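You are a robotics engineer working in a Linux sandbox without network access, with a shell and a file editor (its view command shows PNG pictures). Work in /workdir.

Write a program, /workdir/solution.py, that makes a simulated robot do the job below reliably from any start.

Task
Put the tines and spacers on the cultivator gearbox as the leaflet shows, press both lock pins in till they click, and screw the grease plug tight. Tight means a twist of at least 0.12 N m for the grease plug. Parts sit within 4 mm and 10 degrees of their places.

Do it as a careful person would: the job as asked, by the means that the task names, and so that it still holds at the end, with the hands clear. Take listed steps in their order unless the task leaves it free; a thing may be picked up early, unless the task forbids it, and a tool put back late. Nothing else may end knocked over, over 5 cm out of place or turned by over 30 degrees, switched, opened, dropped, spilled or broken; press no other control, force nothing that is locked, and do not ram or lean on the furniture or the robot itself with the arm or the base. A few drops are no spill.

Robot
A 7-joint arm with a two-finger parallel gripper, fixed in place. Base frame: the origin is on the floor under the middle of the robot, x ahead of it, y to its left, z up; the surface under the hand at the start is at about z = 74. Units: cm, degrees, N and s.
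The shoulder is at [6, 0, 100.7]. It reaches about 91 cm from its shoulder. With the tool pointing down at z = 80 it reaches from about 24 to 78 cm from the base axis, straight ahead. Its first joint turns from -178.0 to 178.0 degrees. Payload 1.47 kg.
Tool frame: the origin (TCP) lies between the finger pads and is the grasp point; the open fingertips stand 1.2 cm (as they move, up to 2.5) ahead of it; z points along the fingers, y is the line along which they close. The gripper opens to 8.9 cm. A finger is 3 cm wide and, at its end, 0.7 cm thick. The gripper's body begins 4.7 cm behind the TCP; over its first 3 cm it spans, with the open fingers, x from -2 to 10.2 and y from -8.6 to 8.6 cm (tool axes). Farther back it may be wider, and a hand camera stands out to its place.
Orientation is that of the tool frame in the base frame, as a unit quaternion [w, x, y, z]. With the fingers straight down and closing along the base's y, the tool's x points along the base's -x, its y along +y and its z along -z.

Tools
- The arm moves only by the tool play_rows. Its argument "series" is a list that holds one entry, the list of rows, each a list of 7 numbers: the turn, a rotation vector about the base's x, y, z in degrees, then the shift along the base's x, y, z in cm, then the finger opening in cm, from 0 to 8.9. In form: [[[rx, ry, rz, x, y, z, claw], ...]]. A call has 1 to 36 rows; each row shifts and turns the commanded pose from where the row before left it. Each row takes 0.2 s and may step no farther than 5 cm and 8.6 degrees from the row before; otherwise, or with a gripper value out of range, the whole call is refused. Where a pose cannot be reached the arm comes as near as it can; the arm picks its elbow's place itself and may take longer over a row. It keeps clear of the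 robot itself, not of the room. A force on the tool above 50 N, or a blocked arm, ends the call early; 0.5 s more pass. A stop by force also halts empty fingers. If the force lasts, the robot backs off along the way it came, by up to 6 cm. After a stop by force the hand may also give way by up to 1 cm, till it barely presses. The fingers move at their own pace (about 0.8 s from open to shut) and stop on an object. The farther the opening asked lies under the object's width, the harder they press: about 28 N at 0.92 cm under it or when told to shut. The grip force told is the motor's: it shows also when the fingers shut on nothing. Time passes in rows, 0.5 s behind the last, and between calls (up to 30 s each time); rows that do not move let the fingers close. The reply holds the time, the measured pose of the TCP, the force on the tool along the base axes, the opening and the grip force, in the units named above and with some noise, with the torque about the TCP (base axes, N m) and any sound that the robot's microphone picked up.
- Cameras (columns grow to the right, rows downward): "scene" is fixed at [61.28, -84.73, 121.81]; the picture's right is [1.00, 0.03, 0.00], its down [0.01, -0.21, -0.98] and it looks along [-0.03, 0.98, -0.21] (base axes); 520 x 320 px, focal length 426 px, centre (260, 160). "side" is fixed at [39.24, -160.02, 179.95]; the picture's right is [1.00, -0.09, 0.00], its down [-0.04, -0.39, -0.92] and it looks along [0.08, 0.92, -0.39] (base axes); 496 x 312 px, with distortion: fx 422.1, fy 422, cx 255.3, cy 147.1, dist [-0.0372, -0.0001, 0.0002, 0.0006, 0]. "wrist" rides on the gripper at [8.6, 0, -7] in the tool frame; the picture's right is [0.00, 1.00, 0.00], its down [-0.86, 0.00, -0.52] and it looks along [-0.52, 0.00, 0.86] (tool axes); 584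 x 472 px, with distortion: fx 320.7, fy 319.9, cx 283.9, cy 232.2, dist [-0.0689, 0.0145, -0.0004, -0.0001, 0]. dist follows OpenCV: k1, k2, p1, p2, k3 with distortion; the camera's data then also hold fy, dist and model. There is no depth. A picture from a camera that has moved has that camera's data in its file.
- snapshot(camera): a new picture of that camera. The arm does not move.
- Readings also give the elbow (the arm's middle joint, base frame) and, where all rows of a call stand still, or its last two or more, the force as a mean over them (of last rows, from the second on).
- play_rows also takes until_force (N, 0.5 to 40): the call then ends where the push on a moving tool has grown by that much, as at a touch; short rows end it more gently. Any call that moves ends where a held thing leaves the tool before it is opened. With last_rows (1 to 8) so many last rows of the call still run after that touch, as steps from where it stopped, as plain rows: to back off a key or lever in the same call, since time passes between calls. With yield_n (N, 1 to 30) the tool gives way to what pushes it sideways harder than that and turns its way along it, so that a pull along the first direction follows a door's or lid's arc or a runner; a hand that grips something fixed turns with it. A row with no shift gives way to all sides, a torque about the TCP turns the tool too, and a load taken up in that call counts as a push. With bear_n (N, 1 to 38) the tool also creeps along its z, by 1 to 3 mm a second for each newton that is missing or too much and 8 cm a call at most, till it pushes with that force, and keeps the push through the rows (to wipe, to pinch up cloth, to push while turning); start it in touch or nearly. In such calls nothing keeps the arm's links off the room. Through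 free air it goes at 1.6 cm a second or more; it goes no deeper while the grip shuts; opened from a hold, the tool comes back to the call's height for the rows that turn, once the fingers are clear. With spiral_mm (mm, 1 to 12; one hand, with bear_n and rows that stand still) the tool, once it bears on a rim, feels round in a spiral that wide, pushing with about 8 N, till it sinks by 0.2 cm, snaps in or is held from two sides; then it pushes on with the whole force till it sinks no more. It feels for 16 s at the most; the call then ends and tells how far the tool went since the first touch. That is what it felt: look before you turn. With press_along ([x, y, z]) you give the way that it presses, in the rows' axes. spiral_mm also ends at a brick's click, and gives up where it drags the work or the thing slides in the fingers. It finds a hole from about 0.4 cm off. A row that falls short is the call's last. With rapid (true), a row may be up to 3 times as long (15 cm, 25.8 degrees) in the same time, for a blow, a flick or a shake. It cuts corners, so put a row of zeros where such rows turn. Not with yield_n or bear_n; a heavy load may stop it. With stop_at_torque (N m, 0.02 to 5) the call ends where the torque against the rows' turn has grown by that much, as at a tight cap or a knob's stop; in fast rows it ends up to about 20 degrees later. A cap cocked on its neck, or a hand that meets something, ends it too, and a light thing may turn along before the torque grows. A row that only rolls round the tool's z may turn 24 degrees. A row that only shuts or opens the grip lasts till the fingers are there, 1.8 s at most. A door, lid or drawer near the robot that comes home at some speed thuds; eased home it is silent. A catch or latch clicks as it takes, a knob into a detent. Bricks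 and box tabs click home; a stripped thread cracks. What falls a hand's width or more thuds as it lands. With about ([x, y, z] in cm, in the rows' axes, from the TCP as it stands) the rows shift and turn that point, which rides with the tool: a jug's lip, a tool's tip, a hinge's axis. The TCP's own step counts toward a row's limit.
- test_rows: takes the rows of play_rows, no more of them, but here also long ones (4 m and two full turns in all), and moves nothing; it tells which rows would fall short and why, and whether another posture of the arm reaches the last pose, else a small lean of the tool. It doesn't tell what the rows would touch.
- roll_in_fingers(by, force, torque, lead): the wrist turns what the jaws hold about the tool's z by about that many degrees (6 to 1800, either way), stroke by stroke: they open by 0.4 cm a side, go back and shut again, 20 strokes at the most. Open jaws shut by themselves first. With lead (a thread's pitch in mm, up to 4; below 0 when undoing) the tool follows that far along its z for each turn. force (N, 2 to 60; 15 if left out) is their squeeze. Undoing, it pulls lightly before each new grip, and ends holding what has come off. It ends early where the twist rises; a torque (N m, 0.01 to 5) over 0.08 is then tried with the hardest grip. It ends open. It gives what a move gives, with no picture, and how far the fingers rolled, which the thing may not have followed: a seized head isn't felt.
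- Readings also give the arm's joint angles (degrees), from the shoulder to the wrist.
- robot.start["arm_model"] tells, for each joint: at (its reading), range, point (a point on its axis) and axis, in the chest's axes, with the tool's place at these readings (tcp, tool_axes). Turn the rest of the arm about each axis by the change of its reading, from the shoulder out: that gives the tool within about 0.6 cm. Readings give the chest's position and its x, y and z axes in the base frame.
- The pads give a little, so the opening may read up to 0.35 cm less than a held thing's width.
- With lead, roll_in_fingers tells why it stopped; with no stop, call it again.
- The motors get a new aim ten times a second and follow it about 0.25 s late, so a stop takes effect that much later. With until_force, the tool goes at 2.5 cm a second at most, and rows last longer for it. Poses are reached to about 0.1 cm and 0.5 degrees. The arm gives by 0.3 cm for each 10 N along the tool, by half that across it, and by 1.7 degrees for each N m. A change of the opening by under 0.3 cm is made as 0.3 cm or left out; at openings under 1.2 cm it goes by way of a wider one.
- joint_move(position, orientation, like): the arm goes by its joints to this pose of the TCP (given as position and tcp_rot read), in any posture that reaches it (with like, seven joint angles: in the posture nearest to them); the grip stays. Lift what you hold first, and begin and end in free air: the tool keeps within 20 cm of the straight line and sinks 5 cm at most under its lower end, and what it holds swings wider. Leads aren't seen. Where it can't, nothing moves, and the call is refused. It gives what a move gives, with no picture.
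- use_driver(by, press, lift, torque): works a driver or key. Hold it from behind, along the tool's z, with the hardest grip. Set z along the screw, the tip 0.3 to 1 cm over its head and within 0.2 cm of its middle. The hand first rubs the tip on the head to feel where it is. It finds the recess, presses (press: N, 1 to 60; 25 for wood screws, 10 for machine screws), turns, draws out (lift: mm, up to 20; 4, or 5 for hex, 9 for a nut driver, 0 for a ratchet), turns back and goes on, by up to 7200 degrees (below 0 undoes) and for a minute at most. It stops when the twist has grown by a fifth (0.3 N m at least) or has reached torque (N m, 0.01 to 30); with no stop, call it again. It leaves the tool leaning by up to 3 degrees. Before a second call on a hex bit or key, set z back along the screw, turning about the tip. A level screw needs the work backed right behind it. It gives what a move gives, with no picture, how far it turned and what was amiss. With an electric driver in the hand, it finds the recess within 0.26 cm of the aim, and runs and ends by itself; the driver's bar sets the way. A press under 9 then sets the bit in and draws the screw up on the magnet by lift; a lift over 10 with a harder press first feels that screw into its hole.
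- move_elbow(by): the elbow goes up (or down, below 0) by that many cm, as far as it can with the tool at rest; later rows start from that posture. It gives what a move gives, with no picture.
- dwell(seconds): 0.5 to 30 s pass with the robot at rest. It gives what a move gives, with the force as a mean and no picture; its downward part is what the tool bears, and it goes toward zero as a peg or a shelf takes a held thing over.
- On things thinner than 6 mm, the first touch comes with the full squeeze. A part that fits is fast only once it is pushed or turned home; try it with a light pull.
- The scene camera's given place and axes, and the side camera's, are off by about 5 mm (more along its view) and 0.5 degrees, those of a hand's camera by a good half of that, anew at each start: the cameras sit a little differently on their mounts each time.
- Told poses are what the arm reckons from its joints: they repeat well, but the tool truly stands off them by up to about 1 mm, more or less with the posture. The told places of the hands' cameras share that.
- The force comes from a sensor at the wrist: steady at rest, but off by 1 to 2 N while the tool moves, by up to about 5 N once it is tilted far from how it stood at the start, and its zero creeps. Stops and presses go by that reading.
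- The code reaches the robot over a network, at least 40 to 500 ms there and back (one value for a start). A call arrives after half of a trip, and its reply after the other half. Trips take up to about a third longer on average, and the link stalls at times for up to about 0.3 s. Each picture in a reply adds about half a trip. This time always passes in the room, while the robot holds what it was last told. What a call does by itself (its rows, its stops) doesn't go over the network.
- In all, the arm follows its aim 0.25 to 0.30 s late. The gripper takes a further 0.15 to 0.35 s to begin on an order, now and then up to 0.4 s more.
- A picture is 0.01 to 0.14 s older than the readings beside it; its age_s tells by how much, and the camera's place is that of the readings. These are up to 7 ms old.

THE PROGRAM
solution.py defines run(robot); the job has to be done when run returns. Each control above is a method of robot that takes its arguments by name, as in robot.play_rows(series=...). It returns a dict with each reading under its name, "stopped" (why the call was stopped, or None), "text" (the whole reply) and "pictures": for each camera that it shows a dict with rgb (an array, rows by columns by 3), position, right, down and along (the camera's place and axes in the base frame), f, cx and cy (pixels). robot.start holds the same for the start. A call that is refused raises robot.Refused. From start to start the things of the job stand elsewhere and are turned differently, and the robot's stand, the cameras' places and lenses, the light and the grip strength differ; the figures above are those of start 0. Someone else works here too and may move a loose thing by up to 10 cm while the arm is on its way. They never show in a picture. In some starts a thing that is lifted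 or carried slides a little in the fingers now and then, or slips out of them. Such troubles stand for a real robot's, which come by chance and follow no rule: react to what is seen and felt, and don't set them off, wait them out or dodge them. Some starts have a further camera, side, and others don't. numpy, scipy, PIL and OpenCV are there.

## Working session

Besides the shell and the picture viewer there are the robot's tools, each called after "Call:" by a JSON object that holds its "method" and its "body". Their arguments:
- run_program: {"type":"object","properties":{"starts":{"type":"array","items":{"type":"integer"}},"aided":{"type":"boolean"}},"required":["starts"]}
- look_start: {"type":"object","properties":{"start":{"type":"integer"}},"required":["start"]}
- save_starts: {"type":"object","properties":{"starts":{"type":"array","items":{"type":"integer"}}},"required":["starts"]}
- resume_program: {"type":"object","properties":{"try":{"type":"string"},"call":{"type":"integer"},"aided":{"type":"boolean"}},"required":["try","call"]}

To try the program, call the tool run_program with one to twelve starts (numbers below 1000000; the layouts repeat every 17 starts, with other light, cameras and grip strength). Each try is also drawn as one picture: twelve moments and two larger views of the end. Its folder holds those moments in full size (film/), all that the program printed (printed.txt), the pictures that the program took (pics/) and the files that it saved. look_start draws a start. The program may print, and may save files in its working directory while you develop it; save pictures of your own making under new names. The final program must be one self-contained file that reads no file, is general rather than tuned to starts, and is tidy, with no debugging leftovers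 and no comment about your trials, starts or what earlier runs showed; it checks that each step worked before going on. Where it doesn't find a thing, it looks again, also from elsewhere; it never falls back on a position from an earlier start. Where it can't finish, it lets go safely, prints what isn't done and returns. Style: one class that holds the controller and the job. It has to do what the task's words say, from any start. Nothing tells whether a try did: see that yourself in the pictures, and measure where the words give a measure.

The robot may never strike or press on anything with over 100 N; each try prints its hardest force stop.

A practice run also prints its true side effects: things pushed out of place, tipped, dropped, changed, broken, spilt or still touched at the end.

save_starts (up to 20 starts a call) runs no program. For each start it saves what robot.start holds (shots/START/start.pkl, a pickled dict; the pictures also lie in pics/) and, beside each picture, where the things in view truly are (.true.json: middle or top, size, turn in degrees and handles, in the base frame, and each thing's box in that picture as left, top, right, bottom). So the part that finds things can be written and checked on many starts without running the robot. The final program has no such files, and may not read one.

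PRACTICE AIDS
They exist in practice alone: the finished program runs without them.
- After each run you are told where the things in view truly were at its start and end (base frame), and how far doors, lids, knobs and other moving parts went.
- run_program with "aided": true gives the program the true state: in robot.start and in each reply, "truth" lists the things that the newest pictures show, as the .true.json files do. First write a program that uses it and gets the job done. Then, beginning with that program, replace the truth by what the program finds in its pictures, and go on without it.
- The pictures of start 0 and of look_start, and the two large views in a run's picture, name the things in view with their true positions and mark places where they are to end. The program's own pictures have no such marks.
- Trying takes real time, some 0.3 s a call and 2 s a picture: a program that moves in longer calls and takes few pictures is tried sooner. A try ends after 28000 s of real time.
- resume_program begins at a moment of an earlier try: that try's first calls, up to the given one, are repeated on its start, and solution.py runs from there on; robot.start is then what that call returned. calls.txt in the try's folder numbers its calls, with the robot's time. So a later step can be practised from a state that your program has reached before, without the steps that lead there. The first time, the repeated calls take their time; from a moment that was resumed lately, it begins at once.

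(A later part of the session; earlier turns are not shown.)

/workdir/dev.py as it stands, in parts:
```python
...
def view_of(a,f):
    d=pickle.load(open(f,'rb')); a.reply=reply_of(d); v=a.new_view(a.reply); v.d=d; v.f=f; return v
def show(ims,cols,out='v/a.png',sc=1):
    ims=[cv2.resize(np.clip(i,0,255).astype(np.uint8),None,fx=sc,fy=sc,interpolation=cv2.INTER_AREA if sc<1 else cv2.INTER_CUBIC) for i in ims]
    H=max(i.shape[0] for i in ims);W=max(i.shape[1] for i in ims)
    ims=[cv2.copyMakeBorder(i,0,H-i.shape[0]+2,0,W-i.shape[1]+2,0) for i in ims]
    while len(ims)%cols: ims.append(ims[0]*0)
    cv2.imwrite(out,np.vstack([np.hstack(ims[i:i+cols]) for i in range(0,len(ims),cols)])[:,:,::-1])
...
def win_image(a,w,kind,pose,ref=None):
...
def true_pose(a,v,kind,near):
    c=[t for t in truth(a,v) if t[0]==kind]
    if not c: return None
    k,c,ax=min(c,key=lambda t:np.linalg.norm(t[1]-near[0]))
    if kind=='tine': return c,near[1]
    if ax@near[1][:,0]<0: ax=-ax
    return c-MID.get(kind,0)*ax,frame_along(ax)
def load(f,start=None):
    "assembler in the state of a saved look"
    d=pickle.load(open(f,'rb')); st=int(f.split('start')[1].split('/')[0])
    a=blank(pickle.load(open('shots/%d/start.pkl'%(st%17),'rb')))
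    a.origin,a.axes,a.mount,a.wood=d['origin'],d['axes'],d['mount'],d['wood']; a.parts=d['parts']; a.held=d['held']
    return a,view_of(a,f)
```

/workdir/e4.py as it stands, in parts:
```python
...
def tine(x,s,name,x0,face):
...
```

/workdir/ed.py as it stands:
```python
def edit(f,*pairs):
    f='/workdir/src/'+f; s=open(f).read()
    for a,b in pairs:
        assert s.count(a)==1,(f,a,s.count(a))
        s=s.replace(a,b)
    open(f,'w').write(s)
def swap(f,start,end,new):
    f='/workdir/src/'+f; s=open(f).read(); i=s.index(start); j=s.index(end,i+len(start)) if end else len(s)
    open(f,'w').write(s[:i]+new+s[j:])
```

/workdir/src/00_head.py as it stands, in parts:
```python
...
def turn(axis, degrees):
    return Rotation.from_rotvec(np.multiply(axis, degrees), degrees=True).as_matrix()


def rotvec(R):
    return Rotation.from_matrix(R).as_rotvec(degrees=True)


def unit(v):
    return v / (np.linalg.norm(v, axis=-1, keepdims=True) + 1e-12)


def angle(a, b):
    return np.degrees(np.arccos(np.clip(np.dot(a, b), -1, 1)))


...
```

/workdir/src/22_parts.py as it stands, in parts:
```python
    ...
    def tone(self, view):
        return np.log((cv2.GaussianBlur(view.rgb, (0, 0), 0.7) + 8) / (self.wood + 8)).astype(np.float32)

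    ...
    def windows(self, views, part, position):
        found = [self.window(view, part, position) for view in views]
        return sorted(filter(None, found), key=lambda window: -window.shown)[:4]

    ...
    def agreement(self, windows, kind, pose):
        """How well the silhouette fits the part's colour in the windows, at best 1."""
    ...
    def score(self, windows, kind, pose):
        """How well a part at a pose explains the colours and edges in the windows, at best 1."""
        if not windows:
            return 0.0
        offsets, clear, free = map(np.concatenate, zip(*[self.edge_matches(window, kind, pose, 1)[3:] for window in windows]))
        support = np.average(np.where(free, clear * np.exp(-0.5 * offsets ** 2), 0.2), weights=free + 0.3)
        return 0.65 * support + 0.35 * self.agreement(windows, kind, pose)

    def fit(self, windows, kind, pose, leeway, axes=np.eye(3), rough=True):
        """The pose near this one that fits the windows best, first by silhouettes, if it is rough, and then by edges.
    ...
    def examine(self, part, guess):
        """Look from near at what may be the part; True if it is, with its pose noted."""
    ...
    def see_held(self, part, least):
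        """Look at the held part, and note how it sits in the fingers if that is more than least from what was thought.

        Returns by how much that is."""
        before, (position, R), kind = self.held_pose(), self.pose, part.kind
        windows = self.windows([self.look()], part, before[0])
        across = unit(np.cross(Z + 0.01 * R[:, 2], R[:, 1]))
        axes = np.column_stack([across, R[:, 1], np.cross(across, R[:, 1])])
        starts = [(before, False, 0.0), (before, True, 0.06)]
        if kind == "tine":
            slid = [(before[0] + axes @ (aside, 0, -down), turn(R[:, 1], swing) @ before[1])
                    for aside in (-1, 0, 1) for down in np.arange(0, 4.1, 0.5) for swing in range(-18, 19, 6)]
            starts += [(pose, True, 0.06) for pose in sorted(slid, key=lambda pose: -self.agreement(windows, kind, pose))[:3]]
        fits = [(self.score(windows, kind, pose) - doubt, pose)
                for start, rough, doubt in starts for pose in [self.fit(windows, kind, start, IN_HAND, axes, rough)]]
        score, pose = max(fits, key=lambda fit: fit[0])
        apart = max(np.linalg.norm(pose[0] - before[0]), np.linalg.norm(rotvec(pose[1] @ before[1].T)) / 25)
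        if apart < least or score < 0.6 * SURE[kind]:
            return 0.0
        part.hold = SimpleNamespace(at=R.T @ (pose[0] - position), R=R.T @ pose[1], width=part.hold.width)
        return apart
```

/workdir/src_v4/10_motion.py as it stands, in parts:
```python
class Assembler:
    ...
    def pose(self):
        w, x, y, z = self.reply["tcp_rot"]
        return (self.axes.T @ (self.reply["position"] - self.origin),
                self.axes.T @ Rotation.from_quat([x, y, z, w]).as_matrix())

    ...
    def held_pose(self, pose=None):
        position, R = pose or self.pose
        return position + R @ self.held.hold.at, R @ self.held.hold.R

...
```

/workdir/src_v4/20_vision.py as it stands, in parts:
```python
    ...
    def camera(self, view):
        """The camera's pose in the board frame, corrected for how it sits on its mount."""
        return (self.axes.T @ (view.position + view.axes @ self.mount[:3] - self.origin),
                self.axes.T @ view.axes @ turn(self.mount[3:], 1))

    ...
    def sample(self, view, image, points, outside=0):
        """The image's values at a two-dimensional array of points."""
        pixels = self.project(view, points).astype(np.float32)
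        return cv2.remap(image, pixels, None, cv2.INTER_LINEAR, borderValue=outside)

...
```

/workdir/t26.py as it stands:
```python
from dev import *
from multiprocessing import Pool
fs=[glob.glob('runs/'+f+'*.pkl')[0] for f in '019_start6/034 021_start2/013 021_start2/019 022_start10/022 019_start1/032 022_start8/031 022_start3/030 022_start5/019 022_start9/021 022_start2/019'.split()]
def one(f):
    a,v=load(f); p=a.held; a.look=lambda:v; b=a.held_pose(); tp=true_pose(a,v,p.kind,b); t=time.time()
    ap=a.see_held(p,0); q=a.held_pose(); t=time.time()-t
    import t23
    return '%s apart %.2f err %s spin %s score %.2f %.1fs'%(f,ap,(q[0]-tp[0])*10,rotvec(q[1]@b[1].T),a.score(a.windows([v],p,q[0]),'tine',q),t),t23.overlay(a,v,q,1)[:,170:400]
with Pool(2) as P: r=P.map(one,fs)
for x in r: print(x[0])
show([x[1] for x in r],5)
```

View /workdir/v/a.png

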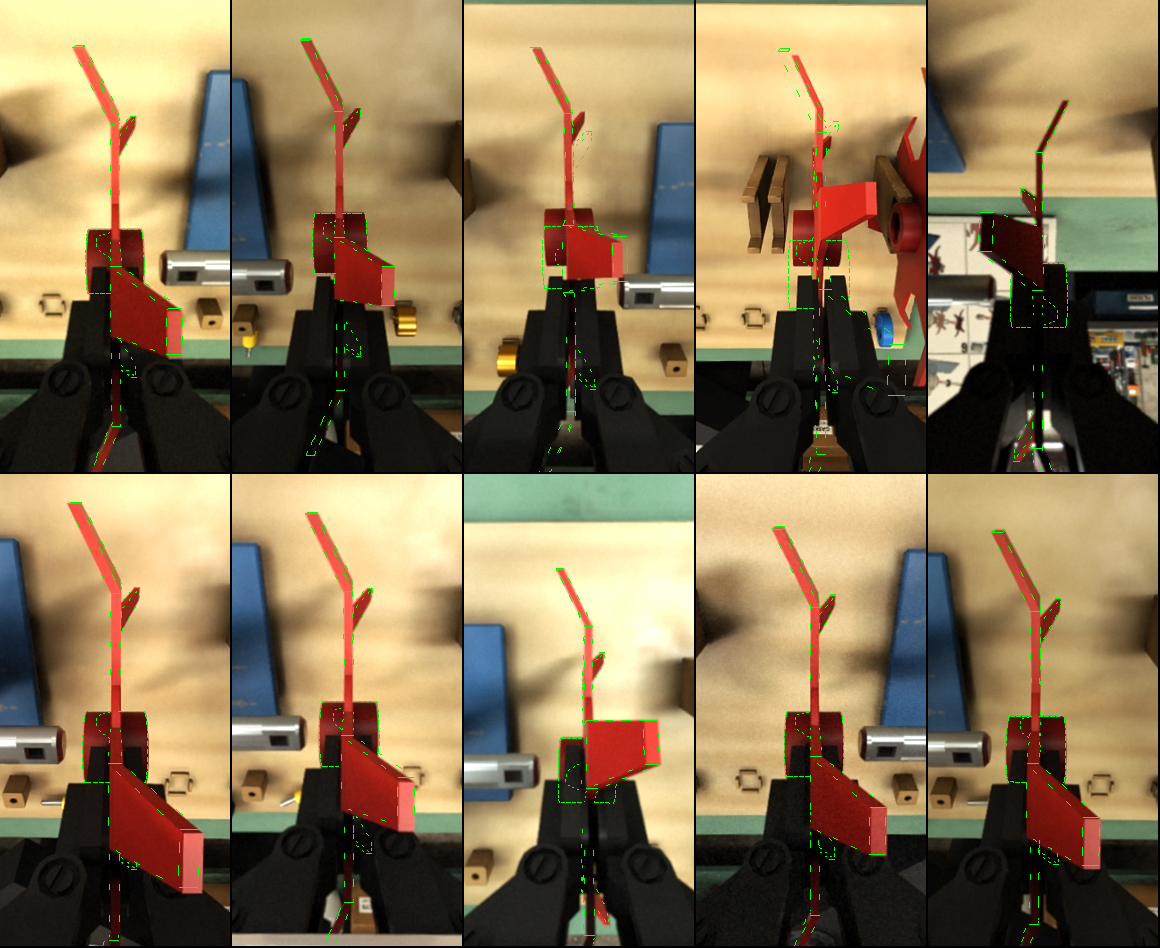

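```bash
cd /workdir && cat > t27.py <<'E'
from dev import *
for f in '021_start2/019 022_start10/022'.split():
    f=glob.glob('runs/'+f+'*.pkl')[0]; a,v=load(f); p=a.held; b=a.held_pose(); tp=true_pose(a,v,p.kind,b); W=a.windows([v],p,b[0]); R=a.pose[1]
    across = unit(np.cross(Z + 0.01 * R[:, 2], R[:, 1])); axes = np.column_stack([across, R[:, 1], np.cross(across, R[:, 1])]); print(axes,(tp[0]-b[0])@axes)
    for sw in range(-30,31,6):
        q=(tp[0],turn(R[:,1],sw)@b[1]); q2=a.fit(W,'tine',q,IN_HAND,axes); q3=a.fit(W,'tine',q,np.array([1,.15,1,3,9,3]),axes); print(sw,round(a.agreement(W,'tine',q),2),round(a.score(W,'tine',q2),2),q2[0]-tp[0],'|',round(a.score(W,'tine',q3),2),q3[0]-tp[0],rotvec(q3[1]@b[1].T))
    show([win_image(a,W[0],'tine',q3)],1,'v/b%s.png'%f[6:8],2.5)
E
export OMP_NUM_THREADS=1; python t27.py
```

```text
[[ 0.01  1.   -0.  ]
 [ 1.   -0.01 -0.  ]
 [-0.   -0.   -1.  ]] [ 1.52 -0.32  2.69]
-30 0.07 0.22 [ 0.06 -0.1  -0.31] | 0.27 [ 0.18 -0.56  0.19] [-37.82  -0.04   0.22]
-24 0.09 0.27 [ 0.07 -0.11 -0.49] | 0.25 [ 0.18 -0.65  0.11] [-37.14   0.11   0.26]
-18 0.09 0.25 [ 0.08 -0.08 -0.42] | 0.27 [ 0.13 -0.3  -0.49] [-32.96   0.43  -0.37]
-12 0.07 0.19 [ 0.03 -0.14 -0.34] | 0.3 [ 0.13 -0.26 -0.51] [-11.7   -0.53   0.65]
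-6 0.05 0.63 [0.11 0.05 0.03] | 0.67 [0.14 0.05 0.07] [9.7  2.66 0.53]
0 0.13 0.62 [0.11 0.05 0.  ] | 0.67 [0.14 0.05 0.07] [9.71 2.66 0.52]
6 0.27 0.62 [0.11 0.05 0.01] | 0.67 [0.14 0.05 0.06] [9.77 2.67 0.51]
12 0.28 0.62 [0.11 0.05 0.  ] | 0.67 [0.14 0.05 0.05] [9.78 2.65 0.5 ]
18 0.16 0.62 [ 0.11  0.05 -0.02] | 0.67 [0.14 0.04 0.04] [9.81 2.64 0.5 ]
24 0.01 0.61 [ 0.11  0.04 -0.03] | 0.67 [0.14 0.04 0.03] [9.84 2.67 0.5 ]
30 -0.02 0.61 [ 0.1   0.05 -0.03] | 0.67 [0.14 0.04 0.03] [9.84 2.66 0.48]
[[ 0.01  1.   -0.  ]
 [ 1.   -0.01  0.  ]
 [ 0.   -0.   -1.  ]] [-0.35 -0.11  3.45]
-30 0.06 0.27 [0.08 0.13 0.18] | 0.32 [0.14 0.05 0.11] [-39.03  -1.83  -1.33]
-24 0.03 0.66 [0.1  0.09 0.15] | 0.67 [0.1  0.08 0.14] [-12.09   0.84  -0.93]
-18 0.16 0.66 [0.1  0.09 0.15] | 0.67 [0.1  0.09 0.14] [-12.08   0.85  -0.91]
-12 0.45 0.66 [0.1  0.09 0.15] | 0.66 [0.1  0.08 0.13] [-12.07   0.85  -0.93]
-6 0.21 0.66 [0.1  0.09 0.14] | 0.67 [0.1  0.08 0.13] [-12.05   0.85  -0.9 ]
0 0.07 0.66 [0.1  0.1  0.16] | 0.66 [0.1  0.09 0.14] [-12.06   0.86  -0.93]
6 0.11 0.3 [0.08 0.17 0.24] | 0.33 [0.12 0.23 0.3 ] [11.87 -0.35 -1.31]
12 0.13 0.31 [0.09 0.18 0.25] | 0.35 [0.12 0.14 0.17] [12.35 -0.25 -1.59]
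18 0.09 0.32 [0.09 0.19 0.26] | 0.34 [0.12 0.19 0.25] [12.36 -0.22 -1.5 ]
24 0.06 0.3 [0.08 0.22 0.32] | 0.29 [0.12 0.34 0.02] [16.8  -0.   -1.35]
30 0.04 0.28 [0.09 0.1  0.15] | 0.32 [ 0.06 -0.52  0.13] [40.41  0.63 -3.77]
```

```bash
cd /workdir && python - <<'E'
from ed import *
edit('22_parts.py',
('''        starts = [(before, False, 0.0), (before, True, 0.06)]
''','''        starts = [(before, IN_HAND, False), (before, IN_HAND, True)]
'''),
('''            slid = [(before[0] + axes @ (aside, 0, -down), turn(R[:, 1], swing) @ before[1])
                    for aside in (-1, 0, 1) for down in np.arange(0, 4.1, 0.5) for swing in range(-18, 19, 6)]
            starts += [(pose, True, 0.06) for pose in sorted(slid, key=lambda pose: -self.agreement(windows, kind, pose))[:3]]
        fits = [(self.score(windows, kind, pose) - doubt, pose)
                for start, rough, doubt in starts for pose in [self.fit(windows, kind, start, IN_HAND, axes, rough)]]
''','''            slid = [(before[0] + axes @ (aside, 0, down), turn(R[:, 1], swing) @ before[1])
                    for aside in np.arange(-2, 2.1, 1) for down in np.arange(0, 4.1, 0.8) for swing in range(-24, 25, 8)]
            starts += [(pose, 2.5 * IN_HAND, True) for pose in sorted(slid, key=lambda pose: -self.agreement(windows, kind, pose))[:6]]
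        fits = [(self.score(windows, kind, pose) - 0.06 * rough, pose)
                for start, leeway, rough in starts for pose in [self.fit(windows, kind, start, leeway, axes, rough)]]
'''))
E
export OMP_NUM_THREADS=1; python t26.py
cat > t28.py <<'E'
from dev import *
from multiprocessing import Pool
fs=sorted(glob.glob('runs/01[89]*/*held*tine.pkl')+glob.glob('runs/022*/*held*tine.pkl'))
def one(f):
    a,v=load(f); p=a.held; a.look=lambda:v; h0=p.hold; b=a.held_pose(); tp=true_pose(a,v,p.kind,b); R=a.pose[1]; out=[]
    if tp is None or np.linalg.norm(tp[0]-b[0])>.5: return None
    dn=R.T@unit(-Z+R[:,1]*R[2,1])
    for d,s,r,least in ((0,0,0,.4),(0,0,0,0),(.6,0,0,.4),(1.5,.5,8,.4),(3,-1,-12,.4)):
        p.hold=SimpleNamespace(at=h0.at-d*dn+s*X,R=turn(Y,r)@h0.R,width=h0.width); a.see_held(p,least); q=a.held_pose()
        e=q[0]-tp[0]; out.append((np.linalg.norm(e[1:])*10,np.linalg.norm(rotvec(q[1]@b[1].T)),a.score(a.windows([v],p,q[0]),'tine',q)*100))
    return np.array(out)
with Pool(2) as P: A=np.array([x for x in P.map(one,fs) if x is not None])
print(len(A))
for n in range(5): print(n,'mm',np.sort(A[:,n,0]).round(1)[[len(A)//2,-3,-2,-1]],'deg',np.sort(A[:,n,1]).round(1)[[len(A)//2,-3,-2,-1]],'score',np.sort(A[:,n,2]).round()[[0,1,2,len(A)//2]])
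E
time python t28.py
```

```text
runs/019_start6/034_held_left_tine.pkl apart 0.36 err [1.19 0.82 1.46] spin [ 0.01  0.49 -0.04] score 0.65 2.0s
runs/021_start2/013_held_right_tine.pkl apart 1.96 err [ 1.2  -0.19 -0.78] spin [1.18 0.87 0.26] score 0.69 1.4s
runs/021_start2/019_held_left_tine.pkl apart 3.04 err [1.54 0.5  0.93] spin [9.69 2.64 0.65] score 0.68 1.7s
runs/022_start10/022_held_right_tine.pkl apart 3.33 err [1.1  0.86 1.36] spin [-12.04   0.84  -0.84] score 0.67 1.4s
runs/019_start1/032_held_left_tine.pkl apart 0.23 err [-1.59  1.11  1.17] spin [-0.02 -0.24 -0.07] score 0.49 1.2s
runs/022_start8/031_held_right_tine.pkl apart 0.22 err [ 0.62 -0.66  0.16] spin [ 0.34  0.27 -0.09] score 0.63 1.2s
runs/022_start3/030_held_right_tine.pkl apart 0.19 err [-1.23 -1.29 -0.52] spin [-0.17 -0.42  0.49] score 0.65 1.2s
runs/022_start5/019_held_right_tine.pkl apart 0.14 err [-0.11  0.15  0.58] spin [ 0.35 -0.22 -0.41] score 0.57 1.2s
runs/022_start9/021_held_left_tine.pkl apart 0.04 err [ 0.5  -1.01 -0.38] spin [ 0.53 -0.01  0.02] score 0.65 1.3s
runs/022_start2/019_held_right_tine.pkl apart 0.09 err [ 0.9  -0.09 -0.56] spin [ 0.16  0.   -0.09] score 0.67 1.2s
40
0 mm [1.6 2.4 2.4 2.7] deg [0. 0. 0. 0.] score [16. 19. 20. 32.]
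1 mm [0.8 1.6 1.6 1.8] deg [0.5 0.8 0.9 2.3] score [39. 47. 48. 61.]
2 mm [1.  4.5 4.8 5. ] deg [0.4 0.9 0.9 2.3] score [19. 26. 30. 64.]
3 mm [0.9 2.  4.5 7.6] deg [0.5 0.9 1.6 2.4] score [35. 46. 46. 64.]
4 mm [0.9 2.1 3.2 6.1] deg [0.5 0.9 1.8 2.4] score [37. 46. 47. 63.]
real	2m16.786s
user	3m56.031s
sys	0m2.122s
```

```bash
cd /workdir && grep -rh -o 'stopped in row [0-9]*: [^;(]*' runs/*/printed.txt runs/*/log.txt 2>/dev/null | sed 's/row [0-9]*/row N/; s/[0-9.]* N/X N/' | cut -c1-110 | sort | uniq -c | sort -rn | head -20
```

```text
     20 stopped in rowX N: the force on the tool changed by as much as was asked
     12 stopped in rowX N: the force on the tool
      8 stopped in rowX N: the held thing left the tool
      7 stopped in rowX N: it sank and bears again, or is held from two sides
      6 stopped in rowX N: the force on the tool 
      3 stopped in rowX N: the force on the tool passed its limit at 55 N 
      2 stopped in rowX N: the held thing left th
      2 stopped in rowX N: the force on the tool passed its limit at 59 N 
      1 stopped in rowX N: the force on the tool passed its limit at 70 N 
      1 stopped in rowX N: the force on the tool passed its limit at 62 N 
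      1 stopped in rowX N: the force on the tool passed its limit at 52 N 
```

```bash
cd /workdir && cat > t29.py <<'E'
from dev import *
def key_scores(self, view, pose):
    facing = np.sign((self.camera(view)[0] - pose[0]) @ pose[1][:, 0])
    y, z = np.meshgrid(*[np.arange(-1.5, 1.51, 0.05)] * 2)
    inner=slice(6,-6)
    bore = np.float32((np.hypot(y, z) > 0.93) | (z > 0.68))[inner, inner]
    out=[];ims=[]
    for spin in (0,120,240):
        R=pose[1]@turn(X,spin)
        face = self.sample(view, self.tone(view)[..., 0].copy(), pose[0] + np.dstack([0 * y + 1.2 * facing, y, z]) @ R.T)
        face=np.exp(face)
        s = cv2.matchTemplate(face, cv2.GaussianBlur(bore, (0, 0), 1.5), cv2.TM_CCOEFF_NORMED, mask=np.float32(np.hypot(y, z) < 1.2)[inner, inner])
        out.append(s.max()); ims.append(np.dstack([face/face.max()*255]*3)[::-1])
    return np.array(out),ims
ims=[]
for f in ['021_start0/016','021_start2/021','021_start5/010','022_start10/029','022_start10/035','021_start0/010','021_start2/011','021_start2/017']:
    f=glob.glob('runs/'+f+'*.pkl')[0]; a,v=load(f); n=int(f.split('/')[-1][:3]); v0=view_of(a,glob.glob(f.rsplit('/',1)[0]+'/%03d*.pkl'%(n-1))[0])
    p=[q for q in a.parts if q.name==' '.join(f[:-4].split('_')[-2:])][0]
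    if os.path.exists(f+'.pose2'): p.pose=pickle.load(open(f+'.pose2','rb'))
    else:
        a.close_views=lambda *x:[v0,v]; t=time.time(); a.examine(p,p.pose); pickle.dump(p.pose,open(f+'.pose2','wb')); print('t',time.time()-t,a.score(a.windows([v0,v],p,p.pose[0]),'tine',p.pose),p.pose[0]-true_pose(a,v,'tine',p.pose)[0])
    for view in (v0,v):
        s,i=key_scores(a,view,p.pose); ims+=i; print(f,s.round(3),'view angle %.0f'%angle(unit(a.camera(view)[0]-p.pose[0]),p.pose[1][:,0]),'key',p.pose[1][:,2])
show(ims,6,sc=2.4)
E
export OMP_NUM_THREADS=1; python t29.py
```

```text
t 20.912811040878296 0.7274307959804782 [ 0.09 -0.11  0.07]
runs/021_start0/016_examine_left_tine.pkl [0.9  0.91 0.96] view angle 149 key [ 0.51 -0.86  0.  ]
runs/021_start0/016_examine_left_tine.pkl [0.92 0.92 0.95] view angle 149 key [ 0.51 -0.86  0.  ]
t 14.361191987991333 0.7630183581019354 [ 0.18  0.07 -0.03]
runs/021_start2/021_examine_left_tine.pkl [0.49 0.54 0.46] view angle 149 key [ 0.93 -0.35  0.07]
runs/021_start2/021_examine_left_tine.pkl [0.97 0.91 0.91] view angle 159 key [ 0.93 -0.35  0.07]
t 21.27669930458069 0.7421397386793123 [ 0.02  0.02 -0.01]
runs/021_start5/010_examine_right_tine.pkl [0.95 0.92 0.9 ] view angle 147 key [-0.97  0.22  0.05]
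runs/021_start5/010_examine_right_tine.pkl [0.96 0.9  0.92] view angle 170 key [-0.97  0.22  0.05]
t 8.246902227401733 0.7552485276598031 [-0.01  0.07  0.09]
runs/022_start10/029_examine_right_tine.pkl [0.06 0.12 0.34] view angle 91 key [-0.    0.04  1.  ]
runs/022_start10/029_examine_right_tine.pkl [0.93 0.87 0.85] view angle 58 key [-0.    0.04  1.  ]
t 7.166824102401733 0.7066621816593368 [0.09 0.08 0.18]
runs/022_start10/035_examine_right_tine.pkl [0.68 0.72 0.76] view angle 82 key [-0.18  0.08  0.98]
runs/022_start10/035_examine_right_tine.pkl [0.92 0.84 0.82] view angle 54 key [-0.18  0.08  0.98]
t 7.016488790512085 0.6030130548180573 [ 0.09 -0.1   0.2 ]
runs/021_start0/010_examine_right_tine.pkl [0.9  0.87 0.85] view angle 121 key [-0. -0.  1.]
runs/021_start0/010_examine_right_tine.pkl [0.82 0.8  0.75] view angle 68 key [-0. -0.  1.]
t 6.9936206340789795 0.6635830404474973 [0.09 0.04 0.14]
runs/021_start2/011_examine_right_tine.pkl [0.86 0.89 0.88] view angle 121 key [-0.01  0.91 -0.42]
runs/021_start2/011_examine_right_tine.pkl [0.82 0.86 0.9 ] view angle 59 key [-0.01  0.91 -0.42]
t 13.645081520080566 0.6914437575667474 [0.2  0.07 0.11]
runs/021_start2/017_examine_left_tine.pkl [0.87 0.85 0.8 ] view angle 68 key [ 0. -0.  1.]
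runs/021_start2/017_examine_left_tine.pkl [0.31 0.23 0.32] view angle 90 key [ 0. -0.  1.]
```

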